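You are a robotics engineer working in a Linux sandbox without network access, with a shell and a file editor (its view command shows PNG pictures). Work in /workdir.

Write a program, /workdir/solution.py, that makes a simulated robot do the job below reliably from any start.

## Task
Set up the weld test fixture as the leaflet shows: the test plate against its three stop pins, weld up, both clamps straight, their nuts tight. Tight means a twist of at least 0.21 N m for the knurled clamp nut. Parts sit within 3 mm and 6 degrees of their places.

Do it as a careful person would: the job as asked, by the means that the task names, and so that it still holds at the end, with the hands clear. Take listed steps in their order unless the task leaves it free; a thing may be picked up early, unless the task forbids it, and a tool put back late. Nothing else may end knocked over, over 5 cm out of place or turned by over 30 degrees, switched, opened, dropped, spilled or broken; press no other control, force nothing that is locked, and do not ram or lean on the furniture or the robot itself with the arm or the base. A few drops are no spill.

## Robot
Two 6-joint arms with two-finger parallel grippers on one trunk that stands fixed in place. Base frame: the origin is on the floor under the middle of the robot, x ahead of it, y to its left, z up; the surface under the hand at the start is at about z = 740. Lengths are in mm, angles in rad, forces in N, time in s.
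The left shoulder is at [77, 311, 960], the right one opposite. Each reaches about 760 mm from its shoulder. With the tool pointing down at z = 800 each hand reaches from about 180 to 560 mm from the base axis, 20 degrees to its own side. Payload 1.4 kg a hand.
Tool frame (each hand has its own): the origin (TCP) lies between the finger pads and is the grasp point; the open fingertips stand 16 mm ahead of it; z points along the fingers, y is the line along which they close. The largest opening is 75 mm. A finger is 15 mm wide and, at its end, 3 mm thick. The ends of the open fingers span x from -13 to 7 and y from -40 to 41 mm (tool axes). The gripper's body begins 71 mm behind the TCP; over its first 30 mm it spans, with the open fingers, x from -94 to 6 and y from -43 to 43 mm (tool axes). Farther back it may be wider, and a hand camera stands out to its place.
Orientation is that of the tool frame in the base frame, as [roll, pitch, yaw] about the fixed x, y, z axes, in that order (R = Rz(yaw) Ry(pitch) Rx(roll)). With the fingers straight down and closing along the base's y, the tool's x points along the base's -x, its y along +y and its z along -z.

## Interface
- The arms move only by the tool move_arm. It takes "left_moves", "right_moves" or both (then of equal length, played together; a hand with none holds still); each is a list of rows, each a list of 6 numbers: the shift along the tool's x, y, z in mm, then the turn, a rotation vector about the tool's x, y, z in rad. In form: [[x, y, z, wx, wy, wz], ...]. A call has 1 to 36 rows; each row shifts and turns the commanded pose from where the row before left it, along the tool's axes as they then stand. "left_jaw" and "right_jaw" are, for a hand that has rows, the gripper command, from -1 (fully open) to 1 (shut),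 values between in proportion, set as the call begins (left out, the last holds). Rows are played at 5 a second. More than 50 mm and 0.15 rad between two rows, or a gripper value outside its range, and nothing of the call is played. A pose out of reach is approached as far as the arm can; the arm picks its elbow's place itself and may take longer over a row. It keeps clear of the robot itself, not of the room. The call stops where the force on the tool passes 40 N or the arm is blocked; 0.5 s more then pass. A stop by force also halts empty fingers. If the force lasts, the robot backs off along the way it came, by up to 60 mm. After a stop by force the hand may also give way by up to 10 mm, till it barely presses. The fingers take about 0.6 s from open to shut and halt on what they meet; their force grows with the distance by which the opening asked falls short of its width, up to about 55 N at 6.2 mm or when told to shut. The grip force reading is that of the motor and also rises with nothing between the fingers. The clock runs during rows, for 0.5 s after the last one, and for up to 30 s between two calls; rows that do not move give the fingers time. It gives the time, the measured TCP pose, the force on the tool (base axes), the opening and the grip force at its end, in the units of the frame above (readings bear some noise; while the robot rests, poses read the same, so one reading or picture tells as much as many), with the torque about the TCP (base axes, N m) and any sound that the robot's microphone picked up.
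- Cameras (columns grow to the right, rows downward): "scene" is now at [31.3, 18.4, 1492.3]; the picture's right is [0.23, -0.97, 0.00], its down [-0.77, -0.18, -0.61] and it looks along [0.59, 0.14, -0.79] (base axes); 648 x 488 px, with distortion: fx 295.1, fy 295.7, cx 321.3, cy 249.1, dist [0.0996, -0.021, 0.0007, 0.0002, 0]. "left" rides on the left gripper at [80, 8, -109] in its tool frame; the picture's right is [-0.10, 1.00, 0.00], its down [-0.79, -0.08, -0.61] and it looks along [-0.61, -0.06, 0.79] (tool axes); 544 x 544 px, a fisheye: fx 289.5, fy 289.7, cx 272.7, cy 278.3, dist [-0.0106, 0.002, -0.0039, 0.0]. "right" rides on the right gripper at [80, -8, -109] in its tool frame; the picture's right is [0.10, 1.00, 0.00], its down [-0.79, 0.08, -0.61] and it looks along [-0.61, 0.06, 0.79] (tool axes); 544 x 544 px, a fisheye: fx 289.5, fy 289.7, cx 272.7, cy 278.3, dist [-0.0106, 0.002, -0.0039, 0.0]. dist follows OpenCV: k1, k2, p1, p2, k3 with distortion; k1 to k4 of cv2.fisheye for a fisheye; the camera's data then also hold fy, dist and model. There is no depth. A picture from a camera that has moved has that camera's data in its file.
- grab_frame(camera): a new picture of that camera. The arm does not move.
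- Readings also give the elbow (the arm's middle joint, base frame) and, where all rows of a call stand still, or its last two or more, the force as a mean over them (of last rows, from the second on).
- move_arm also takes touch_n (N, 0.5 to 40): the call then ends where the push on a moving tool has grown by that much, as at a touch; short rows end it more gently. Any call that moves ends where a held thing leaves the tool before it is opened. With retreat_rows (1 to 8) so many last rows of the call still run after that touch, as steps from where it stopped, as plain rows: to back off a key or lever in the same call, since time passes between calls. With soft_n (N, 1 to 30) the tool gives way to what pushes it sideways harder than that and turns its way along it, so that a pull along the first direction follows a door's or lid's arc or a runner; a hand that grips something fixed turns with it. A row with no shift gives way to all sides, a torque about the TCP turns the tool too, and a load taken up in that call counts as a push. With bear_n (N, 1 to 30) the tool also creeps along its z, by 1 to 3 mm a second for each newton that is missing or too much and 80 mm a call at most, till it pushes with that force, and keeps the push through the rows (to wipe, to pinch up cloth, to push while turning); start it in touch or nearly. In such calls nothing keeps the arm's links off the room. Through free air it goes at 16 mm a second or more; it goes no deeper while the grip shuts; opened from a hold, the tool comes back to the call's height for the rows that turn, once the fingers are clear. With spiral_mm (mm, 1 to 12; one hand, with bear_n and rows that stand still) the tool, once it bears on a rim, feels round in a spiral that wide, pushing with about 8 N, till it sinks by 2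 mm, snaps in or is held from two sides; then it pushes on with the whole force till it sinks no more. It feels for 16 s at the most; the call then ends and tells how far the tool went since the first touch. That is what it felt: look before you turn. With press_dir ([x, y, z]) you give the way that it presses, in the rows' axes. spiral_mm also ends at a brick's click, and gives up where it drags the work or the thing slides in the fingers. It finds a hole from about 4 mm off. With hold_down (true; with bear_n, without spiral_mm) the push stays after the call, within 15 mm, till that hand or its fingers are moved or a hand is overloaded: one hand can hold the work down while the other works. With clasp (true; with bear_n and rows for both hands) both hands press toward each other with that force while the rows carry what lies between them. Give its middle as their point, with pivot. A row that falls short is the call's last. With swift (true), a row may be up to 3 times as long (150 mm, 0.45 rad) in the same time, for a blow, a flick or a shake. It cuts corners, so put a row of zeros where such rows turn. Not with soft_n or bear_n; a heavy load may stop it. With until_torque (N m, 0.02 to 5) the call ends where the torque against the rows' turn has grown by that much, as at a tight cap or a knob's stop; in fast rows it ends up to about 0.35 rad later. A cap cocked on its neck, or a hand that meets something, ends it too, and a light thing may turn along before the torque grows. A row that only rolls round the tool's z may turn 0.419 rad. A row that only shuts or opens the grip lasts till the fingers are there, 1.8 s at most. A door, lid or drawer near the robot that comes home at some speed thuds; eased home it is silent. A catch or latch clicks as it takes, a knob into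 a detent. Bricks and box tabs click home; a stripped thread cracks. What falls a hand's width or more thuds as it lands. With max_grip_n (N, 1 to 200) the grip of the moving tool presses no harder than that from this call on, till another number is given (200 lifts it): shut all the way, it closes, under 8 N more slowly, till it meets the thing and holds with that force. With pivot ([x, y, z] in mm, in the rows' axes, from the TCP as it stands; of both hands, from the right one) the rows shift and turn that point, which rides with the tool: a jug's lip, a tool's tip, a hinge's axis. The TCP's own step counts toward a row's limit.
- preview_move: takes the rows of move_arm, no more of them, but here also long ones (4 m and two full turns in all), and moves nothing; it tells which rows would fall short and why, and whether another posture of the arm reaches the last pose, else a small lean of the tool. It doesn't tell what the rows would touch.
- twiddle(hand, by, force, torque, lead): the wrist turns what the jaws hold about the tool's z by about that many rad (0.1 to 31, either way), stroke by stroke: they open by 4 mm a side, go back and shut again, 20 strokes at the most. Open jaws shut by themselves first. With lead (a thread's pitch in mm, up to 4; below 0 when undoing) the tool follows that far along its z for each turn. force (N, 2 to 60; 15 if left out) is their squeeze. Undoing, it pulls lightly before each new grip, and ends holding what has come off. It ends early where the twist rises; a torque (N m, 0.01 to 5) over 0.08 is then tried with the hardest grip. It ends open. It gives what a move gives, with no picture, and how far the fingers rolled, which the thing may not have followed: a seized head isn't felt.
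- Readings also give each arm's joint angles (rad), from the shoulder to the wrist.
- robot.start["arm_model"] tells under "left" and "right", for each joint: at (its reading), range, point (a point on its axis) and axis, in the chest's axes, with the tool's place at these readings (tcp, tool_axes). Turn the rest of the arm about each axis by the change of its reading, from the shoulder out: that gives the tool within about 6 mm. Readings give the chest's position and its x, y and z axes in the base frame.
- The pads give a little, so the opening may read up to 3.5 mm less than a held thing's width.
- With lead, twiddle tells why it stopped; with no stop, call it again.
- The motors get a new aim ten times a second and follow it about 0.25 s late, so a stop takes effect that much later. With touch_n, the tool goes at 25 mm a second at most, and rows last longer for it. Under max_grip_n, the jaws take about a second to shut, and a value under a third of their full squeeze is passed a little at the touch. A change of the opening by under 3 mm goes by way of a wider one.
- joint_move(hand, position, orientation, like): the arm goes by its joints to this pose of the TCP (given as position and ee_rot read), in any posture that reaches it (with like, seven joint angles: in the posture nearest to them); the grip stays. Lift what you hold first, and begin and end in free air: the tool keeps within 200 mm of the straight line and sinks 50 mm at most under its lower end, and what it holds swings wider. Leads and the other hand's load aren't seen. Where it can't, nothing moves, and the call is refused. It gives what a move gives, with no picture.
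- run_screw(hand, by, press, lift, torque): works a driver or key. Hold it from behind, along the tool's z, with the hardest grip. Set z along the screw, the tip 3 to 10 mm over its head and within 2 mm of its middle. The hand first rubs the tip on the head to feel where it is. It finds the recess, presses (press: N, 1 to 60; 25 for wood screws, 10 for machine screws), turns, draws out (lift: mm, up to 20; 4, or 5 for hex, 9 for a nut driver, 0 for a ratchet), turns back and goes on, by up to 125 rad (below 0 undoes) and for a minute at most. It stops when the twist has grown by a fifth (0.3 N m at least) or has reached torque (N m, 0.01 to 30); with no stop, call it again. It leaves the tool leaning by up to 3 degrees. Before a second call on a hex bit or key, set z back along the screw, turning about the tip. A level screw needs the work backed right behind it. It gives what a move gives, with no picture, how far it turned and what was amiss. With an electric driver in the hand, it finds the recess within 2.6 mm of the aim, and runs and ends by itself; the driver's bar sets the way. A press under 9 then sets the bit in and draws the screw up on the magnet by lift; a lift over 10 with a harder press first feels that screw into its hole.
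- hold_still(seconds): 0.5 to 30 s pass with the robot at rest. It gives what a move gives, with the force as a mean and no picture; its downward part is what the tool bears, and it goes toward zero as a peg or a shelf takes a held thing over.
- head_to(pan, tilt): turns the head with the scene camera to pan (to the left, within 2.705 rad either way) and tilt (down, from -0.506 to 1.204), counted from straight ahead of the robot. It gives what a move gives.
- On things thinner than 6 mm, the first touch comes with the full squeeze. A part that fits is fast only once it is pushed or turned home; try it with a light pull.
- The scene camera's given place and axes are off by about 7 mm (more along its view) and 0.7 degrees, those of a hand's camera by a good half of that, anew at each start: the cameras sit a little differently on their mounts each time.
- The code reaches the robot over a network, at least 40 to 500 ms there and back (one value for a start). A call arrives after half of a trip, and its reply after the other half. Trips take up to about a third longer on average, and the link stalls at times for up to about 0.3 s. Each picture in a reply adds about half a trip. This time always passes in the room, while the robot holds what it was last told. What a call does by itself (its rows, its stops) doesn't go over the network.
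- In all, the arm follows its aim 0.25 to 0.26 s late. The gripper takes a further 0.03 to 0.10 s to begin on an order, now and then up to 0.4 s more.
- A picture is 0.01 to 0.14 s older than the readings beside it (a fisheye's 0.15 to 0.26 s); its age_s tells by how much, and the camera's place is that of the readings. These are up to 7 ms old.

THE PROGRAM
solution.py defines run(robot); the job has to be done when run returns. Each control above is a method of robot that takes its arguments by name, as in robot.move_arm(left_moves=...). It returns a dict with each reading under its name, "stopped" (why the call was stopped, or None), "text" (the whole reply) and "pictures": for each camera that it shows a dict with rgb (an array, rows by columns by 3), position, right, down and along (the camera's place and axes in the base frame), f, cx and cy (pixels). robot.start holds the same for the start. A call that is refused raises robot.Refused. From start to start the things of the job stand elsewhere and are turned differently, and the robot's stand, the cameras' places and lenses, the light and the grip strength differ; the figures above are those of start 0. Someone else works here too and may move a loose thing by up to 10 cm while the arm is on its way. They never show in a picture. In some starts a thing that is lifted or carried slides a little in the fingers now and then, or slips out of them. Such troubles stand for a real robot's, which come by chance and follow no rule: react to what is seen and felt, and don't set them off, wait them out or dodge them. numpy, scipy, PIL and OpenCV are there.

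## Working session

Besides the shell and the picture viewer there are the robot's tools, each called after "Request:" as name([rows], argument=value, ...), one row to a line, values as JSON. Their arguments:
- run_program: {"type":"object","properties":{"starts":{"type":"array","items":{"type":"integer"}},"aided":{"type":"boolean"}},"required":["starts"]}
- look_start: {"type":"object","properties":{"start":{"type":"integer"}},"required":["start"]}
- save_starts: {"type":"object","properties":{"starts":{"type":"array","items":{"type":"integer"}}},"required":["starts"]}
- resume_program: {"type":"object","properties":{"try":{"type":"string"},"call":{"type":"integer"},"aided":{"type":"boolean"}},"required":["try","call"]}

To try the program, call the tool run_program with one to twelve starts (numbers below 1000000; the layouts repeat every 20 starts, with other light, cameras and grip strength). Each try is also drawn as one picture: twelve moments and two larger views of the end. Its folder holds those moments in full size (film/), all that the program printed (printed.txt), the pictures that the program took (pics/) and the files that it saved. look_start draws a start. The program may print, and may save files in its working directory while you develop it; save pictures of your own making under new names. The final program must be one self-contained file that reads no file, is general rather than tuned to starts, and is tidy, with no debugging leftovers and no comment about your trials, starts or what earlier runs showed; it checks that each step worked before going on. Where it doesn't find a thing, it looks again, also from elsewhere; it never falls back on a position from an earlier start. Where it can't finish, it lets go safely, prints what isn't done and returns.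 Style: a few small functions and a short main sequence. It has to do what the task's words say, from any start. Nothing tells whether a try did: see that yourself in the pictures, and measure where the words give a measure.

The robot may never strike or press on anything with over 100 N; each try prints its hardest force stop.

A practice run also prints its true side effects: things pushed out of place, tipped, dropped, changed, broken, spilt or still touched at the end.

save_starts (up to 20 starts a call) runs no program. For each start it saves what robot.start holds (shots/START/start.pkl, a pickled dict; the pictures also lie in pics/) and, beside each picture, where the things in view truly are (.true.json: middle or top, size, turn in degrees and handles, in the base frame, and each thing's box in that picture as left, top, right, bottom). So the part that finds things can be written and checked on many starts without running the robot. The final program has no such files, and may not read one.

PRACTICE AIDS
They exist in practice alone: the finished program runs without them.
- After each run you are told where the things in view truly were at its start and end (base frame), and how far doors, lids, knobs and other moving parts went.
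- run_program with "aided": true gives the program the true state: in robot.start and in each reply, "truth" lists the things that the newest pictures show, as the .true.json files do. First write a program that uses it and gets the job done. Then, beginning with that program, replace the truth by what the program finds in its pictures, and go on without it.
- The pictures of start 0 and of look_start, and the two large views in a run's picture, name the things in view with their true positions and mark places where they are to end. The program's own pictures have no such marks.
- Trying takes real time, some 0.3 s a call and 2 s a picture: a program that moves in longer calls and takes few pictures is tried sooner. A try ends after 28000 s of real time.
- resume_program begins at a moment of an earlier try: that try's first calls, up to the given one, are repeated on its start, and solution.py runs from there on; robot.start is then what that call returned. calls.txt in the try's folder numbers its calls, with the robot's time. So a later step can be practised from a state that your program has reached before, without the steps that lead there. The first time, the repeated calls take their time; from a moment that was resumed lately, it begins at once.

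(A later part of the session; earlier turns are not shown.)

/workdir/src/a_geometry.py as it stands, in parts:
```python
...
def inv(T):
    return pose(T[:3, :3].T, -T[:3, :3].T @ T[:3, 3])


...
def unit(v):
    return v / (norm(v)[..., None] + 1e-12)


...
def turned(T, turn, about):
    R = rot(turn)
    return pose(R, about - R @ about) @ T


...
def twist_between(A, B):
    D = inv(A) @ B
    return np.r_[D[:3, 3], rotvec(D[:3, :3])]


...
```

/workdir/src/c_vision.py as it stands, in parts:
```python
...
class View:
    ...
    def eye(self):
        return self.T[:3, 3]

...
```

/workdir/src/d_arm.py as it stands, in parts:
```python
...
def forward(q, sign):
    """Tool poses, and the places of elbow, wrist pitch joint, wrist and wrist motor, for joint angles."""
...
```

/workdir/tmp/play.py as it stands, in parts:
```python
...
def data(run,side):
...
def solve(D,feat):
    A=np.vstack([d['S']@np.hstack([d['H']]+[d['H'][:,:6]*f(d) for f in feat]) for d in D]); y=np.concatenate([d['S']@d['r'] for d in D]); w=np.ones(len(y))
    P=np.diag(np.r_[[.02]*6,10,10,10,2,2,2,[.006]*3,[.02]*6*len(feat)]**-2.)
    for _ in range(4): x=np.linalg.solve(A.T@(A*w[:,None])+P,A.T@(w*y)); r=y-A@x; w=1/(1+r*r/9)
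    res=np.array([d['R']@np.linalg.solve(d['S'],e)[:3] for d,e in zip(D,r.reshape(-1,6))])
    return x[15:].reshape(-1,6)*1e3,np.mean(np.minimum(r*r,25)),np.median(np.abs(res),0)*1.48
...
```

```bash
cd /workdir; ls runs; cat runs/007*/log.txt | cut -c1-170; head -3 runs/007*/calls.txt; ls runs/007*/pics | head -4
```

```text
002_start1
003_start0
004_start0
004_start13
004_start2
004_start9
005_start2
006_start0
006_start2
006_start9
007_start0
44   travel left [610.2  42.6 857. ] height 0 merit 7.0
46   look left 0.92/441 [-0.8 -0.8 -1.   0.3  0.2 -0.2]
47 ref       cmd [0. 0. 0.] motor [0. 0. 0.] link-motor [0. 0. 0. 0. 0. 0.] xyz [0. 0. 0.]
49 q1 step   cmd [3. 0. 0.] motor [2.5 0.1 1.4] link-motor [-2.5  1.9 -3.8  3.1  0.  -0.3] xyz [ 0.7 -0.3 -0.9]
51 q1 step   cmd [6. 0. 0.] motor [5.8 0.8 4.3] link-motor [-4.   0.5 -1.3  1.7  0.1 -0.4] xyz [ 0.4 -1.4 -0.8]
53 q1 step   cmd [9. 0. 0.] motor [ 7.9 -1.8  0.4] link-motor [-4.   0.5 -1.1  0.9  0.2 -0.2] xyz [ 0.4 -3.1 -0.3]
55 q1 step   cmd [12.  0.  0.] motor [11.8 -1.4  0.9] link-motor [-3.7  1.  -3.5  3.1  0.1 -0.3] xyz [-0.6 -5.4 -0.3]
57 q1 step   cmd [15.  0.  0.] motor [15.1 -0.3  2.4] link-motor [-4.   3.  -5.7  4.  -0.  -0.7] xyz [-1.3 -6.9 -0.4]
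59 q1 step   cmd [18.  0.  0.] motor [18.2  1.7  4.6] link-motor [-4.5  1.7 -1.5  1.3 -0.8 -0.6] xyz [-2.2 -8.1 -1. ]
61 q1 step   cmd [15.  0.  0.] motor [15.9  1.5  4.6] link-motor [-1.9  0.3  0.8 -0.4 -0.6 -0.9] xyz [-2.4 -8.2 -1.2]
63 q1 step   cmd [12.  0.  0.] motor [13.1  1.   3.8] link-motor [ 1.   2.2 -4.1  3.9  0.2 -0.1] xyz [-2.4 -8.2 -1.1]
65 q1 step   cmd [9. 0. 0.] motor [ 9.8 -0.1  1.9] link-motor [ 1.2  0.5 -0.4  0.7  0.5 -0.1] xyz [-1.7 -6.6 -1.2]
67 q1 step   cmd [6. 0. 0.] motor [ 5.3 -4.4  2.2] link-motor [ 0.9  1.4  1.2  1.8 -0.2 -0.1] xyz [-1.3 -4.4 -2.8]
69 q1 step   cmd [3. 0. 0.] motor [ 2.5 -6.   1.3] link-motor [ 1.3  1.4 -2.8  2.7  0.7  0.3] xyz [ 0.4 -3.7 -0.5]
71 q1 step   cmd [0. 0. 0.] motor [ 0.3 -2.8  4.1] link-motor [ 1.1  1.4 -2.   2.5 -0.5 -0. ] xyz [ 0.1 -1.7 -2.9]
73 q1 step   cmd [-3.  0.  0.] motor [-3.8 -3.1  3.8] link-motor [ 1.1  0.3  1.5 -0.7 -0.3 -0. ] xyz [ 0.8  0.7 -3.2]
75 q1 step   cmd [-6.  0.  0.] motor [-7.7 -4.5  1.9] link-motor [ 1.7  0.8 -0.4  1.7  0.2  0.5] xyz [ 1.5  2.4 -2.6]
77 slow      cmd [19.  0.  0.] motor [16.9 -3.7  2.2] link-motor [-4.4  1.3 -1.7  2.2 -0.4 -0.7] xyz [-2.4 -8.  -1.9]
79 slow      cmd [-6.  0.  0.] motor [-6.  -2.8  1.4] link-motor [ 1.5  1.1 -3.1  3.3  0.3  0.5] xyz [ 2.6  1.3 -0.8]
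81 slow      cmd [19.  0.  0.] motor [16.6 -7.6  4.1] link-motor [-4.2  2.2 -3.2  3.1 -0.4 -0.5] xyz [-3.  -8.5 -2.4]
83 slow      cmd [-6.  0.  0.] motor [-8.8 -8.1  3.1] link-motor [ 1.5 -0.6  2.1 -0.8  0.4  0.7] xyz [ 2.2  2.3 -1.5]
85 waited    cmd [-6.  0.  0.] motor [-8.8 -8.1  3.1] link-motor [ 1.4  0.3 -0.3  1.6  0.4  0.5] xyz [ 2.4  2.4 -1.4]
87 slow small cmd [-1.  0.  0.] motor [-3.5 -7.1  4.3] link-motor [-4.1 -0.3  1.1  1.9 -0.9 -0.7] xyz [ 2.3  2.4 -1.9]
89 slow small cmd [4. 0. 0.] motor [ 1.8 -5.8  6.9] link-motor [-4.   1.3 -0.5  1.1 -0.7 -0.4] xyz [ 0.2 -0.1 -3.3]
91 slow small cmd [9. 0. 0.] motor [ 6.7 -9.   3. ] link-motor [-3.9  0.4 -1.   1.  -0.3 -0.4] xyz [-0.1 -3.6 -0.1]
93 slow small cmd [4. 0. 0.] motor [ 3.3 -5.4  6.2] link-motor [-0.6  1.6 -2.5  2.3 -1.4 -0.6] xyz [-0.5 -3.1 -1.5]
95 updown    cmd [ 4. -0. -0.] motor [ 2.6 -6.   5.7] link-motor [ 0.2 -1.2 -0.6  1.7 -0.2  0.3] xyz [-1.  -2.8 -0.1]
97 updown    cmd [ 4. -0. -0.] motor [ 2.9 -6.   6.3] link-motor [-0.3 -0.4  0.3  0.4 -0.8 -0.8] xyz [-0.8 -2.8  1.3]
99 updown    cmd [ 4. -0. -0.] motor [ 1.5 -6.6  5.4] link-motor [ 1.  -1.5  3.1 -0.3 -0.   0.5] xyz [-1.6 -2.4 -0.4]
101 updown    cmd [ 4. -0. -0.] motor [ 1.  -6.7  5.4] link-motor [ 1.3 -1.7  2.9 -1.5  0.1  0.3] xyz [-1.  -2.5  0.4]
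103 q6        cmd [ 4.  8. -0.] motor [ 0.8 -4.5  3.5] link-motor [ 0.3  0.4  0.7  0.9 -0.8 -0. ] xyz [-1.6 -1.2 -3.3]
105 q6        cmd [ 4. 16. -0.] motor [1.8 6.1 2.8] link-motor [-0.7  0.2  1.  -0.5 -0.9  0. ] xyz [ 0.3 -0.1 -1.2]
107 q6        cmd [ 4. 24. -0.] motor [ 2.6 15.5  4. ] link-motor [-1.3 -0.   0.4  0.9 -0.5  0.1] xyz [1.4 1.1 0.2]
109 q6        cmd [ 4. 16. -0.] motor [ 4.1 15.7  4.7] link-motor [-2.9  1.5 -1.   1.5 -1.3 -0.8] xyz [ 0.1  1.6 -2.6]
111 q6        cmd [ 4.  8. -0.] motor [2.  5.  2.2] link-motor [-0.8 -0.4  1.8  0.1 -0.3  0.1] xyz [-0.5  0.2 -2.6]
113 q6        cmd [ 4. -0. -0.] motor [ 1.9 -4.4  0.5] link-motor [-0.8 -0.   1.6  0.  -0.  -0. ] xyz [-1.2 -1.  -2.5]
115 q7        cmd [ 4. -0. 12.] motor [ 1.8 -6.3 13.4] link-motor [-0.6  1.9 -3.3  3.   0.8 -0.1] xyz [-1.2 -1.9 -0.9]
117 q7        cmd [ 4. -0. 24.] motor [ 2.2 -5.  21.4] link-motor [-1.1 -0.2  0.3  0.5 -0.7 -0.3] xyz [-0.9 -2.3  0.7]
119 q7        cmd [ 4. -0. 12.] motor [ 2.4 -5.3 21.1] link-motor [-1.3 -0.2  0.9 -0.2 -0.3  0.1] xyz [-0.9 -2.3  0.4]
121 q7        cmd [ 4. -0. -0.] motor [ 1.2 -6.3  4.5] link-motor [ 0.  -1.7  9.4 -4.5  0.3  0.2] xyz [-0.9 -1.7 -1.1]
123 reapproach cmd [ 4. -0. -0.] motor [ 1.4 -6.9  2.7] link-motor [-4.7  0.8  0.4  1.3 -0.2 -0.1] xyz [-0.4  1.  -1.5]
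125 reapproach cmd [ 4. -0. -0.] motor [ 3.  -3.2  7. ] link-motor [-4.3 -1.4  7.5 -1.1 -1.  -0.7] xyz [-0.7  0.1 -0.8]
127 reapproach cmd [ 4. -0. -0.] motor [ 3.5 -4.7  4.2] link-motor [-4.2  0.4  0.5 -0.2 -0.6 -0.2] xyz [-0.8 -0.3 -0.7]
129 reapproach cmd [ 4. -0. -0.] motor [ 3.5 -4.2  5.5] link-motor [-4.1 -0.1  2.  -0.2 -0.4 -0.3] xyz [-1.1 -0.2 -0.4]
131 fast      cmd [ 4. -0. -0.] motor [ 3.7 -4.6  4.1] link-motor [-0.4 -1.   1.4 -0.8  0.8  0.8] xyz [-1.6 -2.5  1.4]
133 waited    cmd [ 4. -0. -0.] motor [ 3.7 -4.8  4. ] link-motor [ 0.4 -0.6  0.4  0.2  0.4  0.5] xyz [-1.7 -3.   1.4]
135 fast      cmd [ 4. -0. -0.] motor [ 5.3 -1.6  7.5] link-motor [-0.1  1.  -0.2  0.6 -1.1 -0.5] xyz [-2.9 -3.  -0.6]
137 waited    cmd [ 4. -0. -0.] motor [ 5.3 -1.7  7.4] link-motor [-0.2  0.5  1.  -0.6 -1.5 -0.5] xyz [-2.9 -3.  -0.6]
1 1.3 s head_to
2 1.4 s grab_frame
3 5.9 s move_arm
056_right.json
056_right.png
059_left.json
059_left.png
```

```bash
cd /workdir && cat > tmp/play3.py <<'E'
from play import *
def bl(traj,b,fast=.012):
    p=0; out={}; sd=b
    for (i0,q0),(i,q) in zip(traj,traj[1:]):
        d=q[0]-q0[0]
        if abs(d)>fast: p,sd=.3*b*np.sign(d),b*.7
        elif abs(p-d)>b: p,sd=b*np.sign(p-d),b*.2
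        else: p-=d
        out[i]=(p/b,sd)
    return out
def lever(q,com):
    T=forward(q+np.r_[np.zeros((1,6)),np.eye(6)*1e-4],1)[0]; z=T[:,2,:3]@com+T[:,2,3]; return (z[1:]-z[0])*1e4/100
for run in sys.argv[1:]:
    D,traj=data(run,'left'); o=bl(traj,.00275); print(run)
    for d in D:
        d['p'],sd=o[max(i for i in o if i<=d['n'])]
        N=np.linalg.inv(d['S'].T@d['S'])+np.outer(d['H'][:,0],d['H'][:,0])*sd**2; d['S']=np.linalg.cholesky(np.linalg.inv(N)).T
    B=lambda d:np.r_[d['p'],0,0,0,0,0]
    for com in ((-44,0,-110),(-36,0,-110),(-50,0,-110)):
      G=lambda d:lever(d['q'],com); S=lambda d:np.tanh(lever(d['q'],com)/.04)
      for name,feat in (('B',[B]),('BG',[B,G]),('BS',[B,S]),('BGS',[B,G,S]),('BGSq',[B,G,S,lambda d:d['q']]))[(com[0]!=-44)*3:5-(com[0]!=-44)]:
        x,c,m=solve(D,feat); print('  %-5s chi %.2f'%(name,c),m.round(2).tolist(),x[0,0].round(1),*x[1:])
E
python3 tmp/play3.py 006_start0 006_start2 006_start9
```

```text
006_start0
  B     chi 4.75 [0.48, 1.14, 0.53] 4.2
  BG    chi 3.35 [0.48, 1.06, 0.52] 3.7 [  0.   -3.   -4.4  -5.9 -16.5   0. ]
  BS    chi 4.36 [0.45, 1.1, 0.55] 3.4 [ 0.  -1.8 -1.  -8.  -2.2  0. ]
  BGS   chi 3.24 [0.56, 1.13, 0.54] 3.1 [ 0.  -2.8 -4.9 -6.2 -9.3  0. ] [ 0.   7.8  3.7 -0.4 -2.5  0. ]
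  BGSq  chi 2.98 [0.68, 1.05, 0.57] 3.2 [  0.   -0.7 -10.8 -11.1  -3.8   0. ] [ 0.  11.5 23.3 -0.3 -2.4  0. ] [ 4.6 18.6 14.8  9.6 -3.5  0.9]
  BGS   chi 3.26 [0.55, 1.13, 0.53] 3.0 [ 0.  -2.7 -5.2 -6.  -6.7 -0.3] [ 0.   7.5  4.2  0.5 -2.5 -6.8]
  BGS   chi 3.22 [0.56, 1.14, 0.54] 3.0 [ 0.  -2.8 -4.6 -6.  -6.9  0.3] [ 0.   7.9  3.6  0.6 -2.5  8.1]
006_start2
  B     chi 2.85 [0.65, 0.77, 0.46] 2.4
  BG    chi 1.98 [0.6, 0.83, 0.5] 2.3 [-0.  -2.1 -4.7 -1.8 -4.6  0. ]
  BS    chi 2.53 [0.66, 0.71, 0.54] 2.1 [-0.  -0.8 -0.4 -4.3 -2.3  0. ]
  BGS   chi 1.77 [0.58, 0.88, 0.5] 2.1 [-0.  -2.  -5.6 -2.5  3.   0. ] [-0.   5.8  6.1  0.2 -3.2  0. ]
  BGSq  chi 1.71 [0.57, 0.76, 0.61] 2.0 [-0.  -3.2 -6.7  0.4 -7.5  0. ] [-0.   8.6  8.9 -0.  -3.4  0. ] [ 5.1 -0.2  2.1 -0.8  3.9  1.1]
  BGS   chi 1.75 [0.52, 0.83, 0.5] 2.0 [-0.  -1.9 -5.7 -2.8  6.  -0.4] [-0.   5.5  5.9  0.6 -3.  -8.2]
  BGS   chi 1.74 [0.53, 0.84, 0.5] 2.0 [ 0.  -2.  -5.  -2.7  3.6  0.4] [ 0.   6.   5.4  0.7 -3.  10.8]
006_start9
  B     chi 4.32 [0.59, 0.88, 0.55] 2.8
  BG    chi 3.12 [0.58, 1.0, 0.6] 2.5 [ -0.   -2.9  -0.9  -7.9 -16.6   0. ]
  BS    chi 4.21 [0.66, 0.96, 0.53] 2.5 [ 0.  -1.1 -1.3  0.9 -1.4 -0. ]
  BGS   chi 3.09 [0.61, 1.0, 0.63] 2.4 [ -0.   -3.   -0.8  -8.  -12.9   0. ] [-0.   9.5 -2.2  2.7 -1.   0. ]
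  BGSq  chi 2.95 [0.57, 0.96, 0.69] 2.3 [ -0.   -3.    4.5 -24.4  -0.4   0. ] [-0.  11.7 -4.7  9.  -0.4  0. ] [ 4.1  5.   5.8 12.4 -7.   0.1]
  BGS   chi 3.11 [0.6, 1.02, 0.62] 2.4 [ -0.   -2.9  -0.9  -7.7 -11.6  -0.3] [-0.   9.2 -2.   3.2 -1.  -7.9]
  BGS   chi 3.07 [0.59, 1.0, 0.59] 2.3 [ -0.   -3.   -0.5  -8.  -10.8   0.4] [-0.   9.6 -2.5  3.1 -0.9  9.4]
```

```bash
cd /workdir && cat > tmp/play4.py <<'E'
import sys; runs=sys.argv[1:]; sys.argv=sys.argv[:1]
from play3 import *
def about(d,axis,pt):
    T=forward(d['q'],1)[0]; return twist_between(T,turned(T,unit(np.array(axis,float))*1e-5,np.array(pt,float)))*1e5
def along(d,v): return np.r_[d['R'].T@v,0,0,0]
def fit(D,extra,tool=2):
    Hs=[np.c_[d['H'],d['H'][:,0]*d['p'],d['H'][:,1:5]*lever(d['q'],(-44,0,-110))[1:5],d['H'][:,4]*np.tanh(lever(d['q'],(-44,0,-110))[4]/.04),np.array(extra(d)).reshape(-1,6).T] for d in D]
    A=np.vstack([d['S']@h for d,h in zip(D,Hs)]); y=np.concatenate([d['S']@d['r'] for d in D]); w=np.ones(len(y))
    P=np.diag(np.r_[[.02]*6,10,10,10,[tool]*3,[.003*tool]*3,[.02]*(A.shape[1]-15)]**-2.)
    for _ in range(4): x=np.linalg.solve(A.T@(A*w[:,None])+P,A.T@(w*y)); r=y-A@x; w=1/(1+r*r/9)
    E=np.array([d['r']-h@x for d,h in zip(D,Hs)]); res=np.array([np.r_[d['R']@e[:3],d['R']@e[3:]*1e3] for d,e in zip(D,E)])
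    return '%.2f'%np.mean(np.minimum(r*r,25)),(np.median(np.abs(res),0)*1.48).round(2).tolist(),x[15:]*1e3
for run in runs:
    D,traj=data(run,'left'); o=bl(traj,.00275); print(run)
    for d in D:
        d['p'],sd=o[max(i for i in o if i<=d['n'])]; d['L']=forward(d['q'],1)[1]
        N=np.linalg.inv(d['S'].T@d['S'])+np.outer(d['H'][:,0],d['H'][:,0])*sd**2; d['S']=np.linalg.cholesky(np.linalg.inv(N)).T
    sh=np.array([77,305,960.])
    print(' base',*fit(D,lambda d:[])); print(' tool',*fit(D,lambda d:[],10))
    print(' q3  ',*fit(D,lambda d:[about(d,d['L'][0]-sh,sh)]))
    print(' tilt',*fit(D,lambda d:[about(d,(1,0,0),sh),about(d,(0,1,0),sh)]))
    print(' len ',*fit(D,lambda d:[along(d,d['L'][0]-sh),along(d,d['L'][1]-d['L'][0]),along(d,d['L'][2]-d['L'][1])]))
    print(' twis',*fit(D,lambda d:[about(d,d['L'][1]-d['L'][0],d['L'][0]),about(d,d['L'][2]-d['L'][1],d['L'][1])]))
    print(' q7  ',*fit(D,lambda d:[d['H'][:,5]*np.tanh(lever(d['q'],(-34,0,0))[5]/.01),d['H'][:,5]*np.tanh(lever(d['q'],(-44,10,0))[5]/.01)]))
    print(' sin ',*fit(D,lambda d:[d['H'][:,j]*f(d['q'][j]) for j in range(6) for f in (np.sin,np.cos)]))
E
python3 tmp/play4.py 006_start0 006_start2 006_start9
```

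```text
006_start0
 base 3.24 [0.56, 1.13, 0.55, 2.31, 1.62, 1.8] [ 3.1 -2.7 -5.1 -6.4 -9.3 -2.5]
 tool 3.24 [0.57, 1.12, 0.55, 2.32, 1.62, 1.81] [ 3.1 -2.7 -5.2 -6.4 -9.6 -2.5]
 q3   3.17 [0.59, 1.16, 0.48, 1.69, 1.75, 1.65] [ 3.1 -2.9 -4.8 -5.7 -8.2 -2.6  3. ]
 tilt 2.14 [0.44, 1.08, 0.47, 1.03, 1.53, 1.35] [  2.9  -2.7  -4.   -2.9  -9.9  -1.9   1.2 -15.5]
 len  2.70 [0.37, 0.83, 0.45, 2.35, 1.38, 1.79] [  3.   -2.2  -5.5  -6.7 -10.   -2.2  -0.4 -11.8 -17.4]
 twis 3.07 [0.49, 1.21, 0.56, 1.9, 1.34, 1.75] [ 2.7 -3.3 -4.2 -5.3 -8.8 -2.4  3.   3.6]
 q7   3.23 [0.56, 1.14, 0.54, 2.6, 1.58, 1.72] [ 3.  -2.8 -4.7 -6.  -7.3 -2.5 -1.2  7.9]
 sin  2.77 [0.58, 0.97, 0.54, 1.53, 1.43, 1.68] [  2.9  -8.2 -10.2   2.8   3.4  -2.5   5.5   9.5 -22.5 -21.8  -4.9 -12.1  -2.2  -9.4   9.3   7.    0.4  -1.5]
006_start2
 base 1.77 [0.58, 0.88, 0.5, 1.71, 2.13, 2.21] [ 2.1 -2.  -5.4 -2.4  2.9 -3.2]
 tool 1.77 [0.58, 0.88, 0.5, 1.72, 2.12, 2.22] [ 2.1 -2.  -5.4 -2.4  2.8 -3.2]
 q3   1.76 [0.58, 0.86, 0.49, 1.58, 1.89, 1.82] [ 2.  -2.  -5.3 -2.4  2.5 -3.1  0.9]
 tilt 1.52 [0.58, 0.63, 0.39, 1.04, 2.28, 2.29] [ 2.  -2.5 -3.5 -1.5 -3.9 -2.2  2.2 -5.3]
 len  1.64 [0.55, 0.71, 0.45, 1.68, 2.12, 2.06] [  2.   -2.2  -4.5  -3.    0.9  -3.1   3.6  -5.9 -12.8]
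 twis 1.69 [0.64, 0.77, 0.55, 1.31, 2.07, 2.04] [ 2.1 -2.  -6.1 -2.4  2.2 -3.3 -0.7  3.5]
 q7   1.75 [0.55, 0.84, 0.49, 1.66, 2.01, 2.03] [ 2.  -2.  -4.9 -2.4  4.  -3.  -1.7  8.2]
 sin  1.59 [0.45, 0.76, 0.62, 1.54, 1.69, 1.64] [  2.   -4.7  -5.3   5.8   2.   -2.4   4.   -3.2 -18.5 -12.4   3.6   2.5  -6.9   3.9  11.2   3.    0.4   0.8]
006_start9
 base 3.09 [0.6, 1.0, 0.63, 1.13, 2.4, 2.27] [  2.4  -2.9  -1.   -8.  -12.9  -1. ]
 tool 3.09 [0.63, 1.0, 0.63, 1.14, 2.39, 2.25] [  2.4  -2.9  -1.   -8.1 -13.1  -1. ]
 q3   2.97 [0.51, 0.95, 0.57, 1.72, 2.46, 2.28] [  2.4  -3.   -1.2  -7.5 -12.5  -1.2   2.6]
 tilt 1.95 [0.6, 0.82, 0.57, 0.9, 2.49, 2.01] [  2.3  -3.    0.8  -5.4 -10.5  -1.1   6.4 -10.2]
 len  2.72 [0.65, 1.02, 0.6, 1.45, 2.31, 2.54] [  2.4  -2.8  -1.8  -8.5 -12.9  -0.9  -6.7  -7.7  -9.4]
 twis 2.88 [0.51, 1.06, 0.58, 1.62, 2.14, 2.03] [  2.3  -3.6   0.1  -7.  -13.2  -0.9   2.4   4.4]
 q7   3.08 [0.58, 1.01, 0.6, 0.91, 2.52, 2.15] [  2.3  -2.9  -0.9  -7.9 -10.8  -1.   -1.9   9.8]
 sin  2.84 [0.52, 0.99, 0.71, 1.18, 2.55, 2.1] [  2.2  -1.9   6.1 -30.8  -1.4  -0.2   9.7  18.3  -9.6 -19.    9.7  -5.   14.7 -10.1  -1.7   9.   -0.1  -1.1]
```

```bash
cd /workdir && sed -i '/^    print(. base/,$d' tmp/play4.py && cat >> tmp/play4.py <<'E'
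    TI=lambda d:[about(d,(1,0,0),sh),about(d,(0,1,0),sh)]
    LE=lambda d:[along(d,d['L'][0]-sh),along(d,d['L'][1]-d['L'][0]),along(d,d['L'][2]-d['L'][1])]
    SC=lambda d:[along(d,forward(d['q'],1)[0][:3,3]-(550,100,800))]
    TW=lambda d:[about(d,d['L'][0]-sh,sh),about(d,d['L'][1]-d['L'][0],d['L'][0]),about(d,d['L'][2]-d['L'][1],d['L'][1])]
    Q=lambda d:[d['H'][:,j]*d['q'][j] for j in range(6)]
    for n,F in dict(sc=[SC],tisc=[TI,SC],tile=[TI,LE],titw=[TI,TW],tiq=[TI,Q],all=[TI,LE,TW,Q]).items(): print(' %5s'%n,*fit(D,lambda d:sum((f(d) for f in F),[])))
E
python3 tmp/play4.py 006_start0 006_start2 006_start9
```

```text
006_start0
    sc 2.81 [0.44, 0.88, 0.56, 2.49, 1.7, 1.79] [ 3.  -2.6 -5.5 -6.9 -9.  -2.3 -6.5]
  tisc 2.00 [0.37, 0.73, 0.4, 0.94, 1.81, 1.42] [  2.8  -3.   -3.5  -3.7  -9.2  -1.9   1.2 -14.2  -3.8]
  tile 1.97 [0.34, 0.65, 0.42, 0.83, 1.77, 1.46] [  2.9  -2.9  -3.5  -3.9  -9.6  -1.9   0.7 -13.8  -0.8  -7.1  -7.5]
  titw 2.12 [0.45, 1.0, 0.47, 0.95, 1.86, 1.68] [  2.9  -2.8  -4.   -2.8  -9.7  -1.9   1.  -15.8  -0.9   0.2   1. ]
   tiq 2.05 [0.5, 1.02, 0.48, 0.89, 1.93, 1.58] [  2.9  -2.3  -6.3  -7.3   1.4  -1.7   1.  -15.    1.4  10.5   9.4   6.4  -5.9  -0.3]
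   all 1.93 [0.45, 0.64, 0.4, 0.84, 1.57, 1.51] [  2.8   1.4  -6.1  -7.2   1.2  -1.5   0.5 -13.1  -0.7  -7.4 -11.2   0.2   0.3   0.2   2.3  12.1   3.1   2.8  -4.7  -0.6]
006_start2
    sc 1.76 [0.63, 0.75, 0.53, 1.69, 2.1, 2.25] [ 2.1 -2.1 -5.4 -2.5  3.  -3.2 -0.9]
  tisc 1.51 [0.6, 0.66, 0.36, 1.01, 2.0, 2.31] [ 2.  -2.4 -3.5 -1.4 -4.3 -2.1  2.4 -5.4  0.8]
  tile 1.47 [0.52, 0.73, 0.34, 0.98, 2.11, 2.2] [ 2.  -2.6 -3.1 -1.9 -4.7 -2.1  1.7 -5.3  3.2 -2.7 -4.2]
  titw 1.48 [0.57, 0.62, 0.39, 0.87, 1.9, 1.7] [ 2.  -2.5 -3.9 -1.3 -4.  -2.3  1.9 -7.  -1.3 -1.8  0.3]
   tiq 1.49 [0.59, 0.69, 0.4, 1.0, 2.23, 2.07] [  1.9  -3.1  -4.2  -1.1 -19.3  -2.6   2.3  -5.2   1.1   0.7   2.    0.4   7.5  -0.1]
   all 1.39 [0.48, 0.74, 0.37, 0.9, 1.88, 1.65] [  1.8  -3.5  -1.4  -5.6 -17.5  -2.3   1.3  -8.2   3.8  -1.9  -2.9  -2.5  -1.3  -0.    2.7  -0.7   1.4   2.8   5.8  -0.3]
006_start9
    sc 2.70 [0.53, 1.0, 0.64, 1.49, 2.35, 2.53] [  2.4  -2.8  -1.7  -8.5 -12.5  -1.   -7.4]
  tisc 1.80 [0.45, 0.78, 0.59, 1.19, 2.46, 2.08] [ 2.3 -3.3  0.9 -6.  -9.5 -1.2  6.6 -8.4 -4.2]
  tile 1.79 [0.43, 0.77, 0.58, 1.14, 2.5, 2.06] [ 2.3 -3.4  1.1 -6.2 -9.  -1.2  6.8 -8.5 -5.5 -3.1 -0.6]
  titw 1.95 [0.6, 0.83, 0.58, 0.84, 2.37, 1.97] [  2.3  -3.1   0.9  -5.2 -10.5  -1.1   6.5  -9.6   0.2   0.2   0.9]
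   tiq 1.89 [0.5, 0.76, 0.61, 0.93, 2.39, 1.75] [  2.2  -3.9   3.1 -14.9   1.6  -0.6   6.7  -9.8   1.1   3.    5.2   7.7  -5.7  -1.2]
   all 1.71 [0.52, 0.76, 0.52, 0.93, 2.17, 2.15] [  2.2  -0.3   3.  -17.1   6.8  -0.9   7.4  -6.9  -6.3  -4.3  -5.9   1.5  -0.8  -0.3  -0.6   7.4   1.8   6.7  -6.6  -1.9]
```

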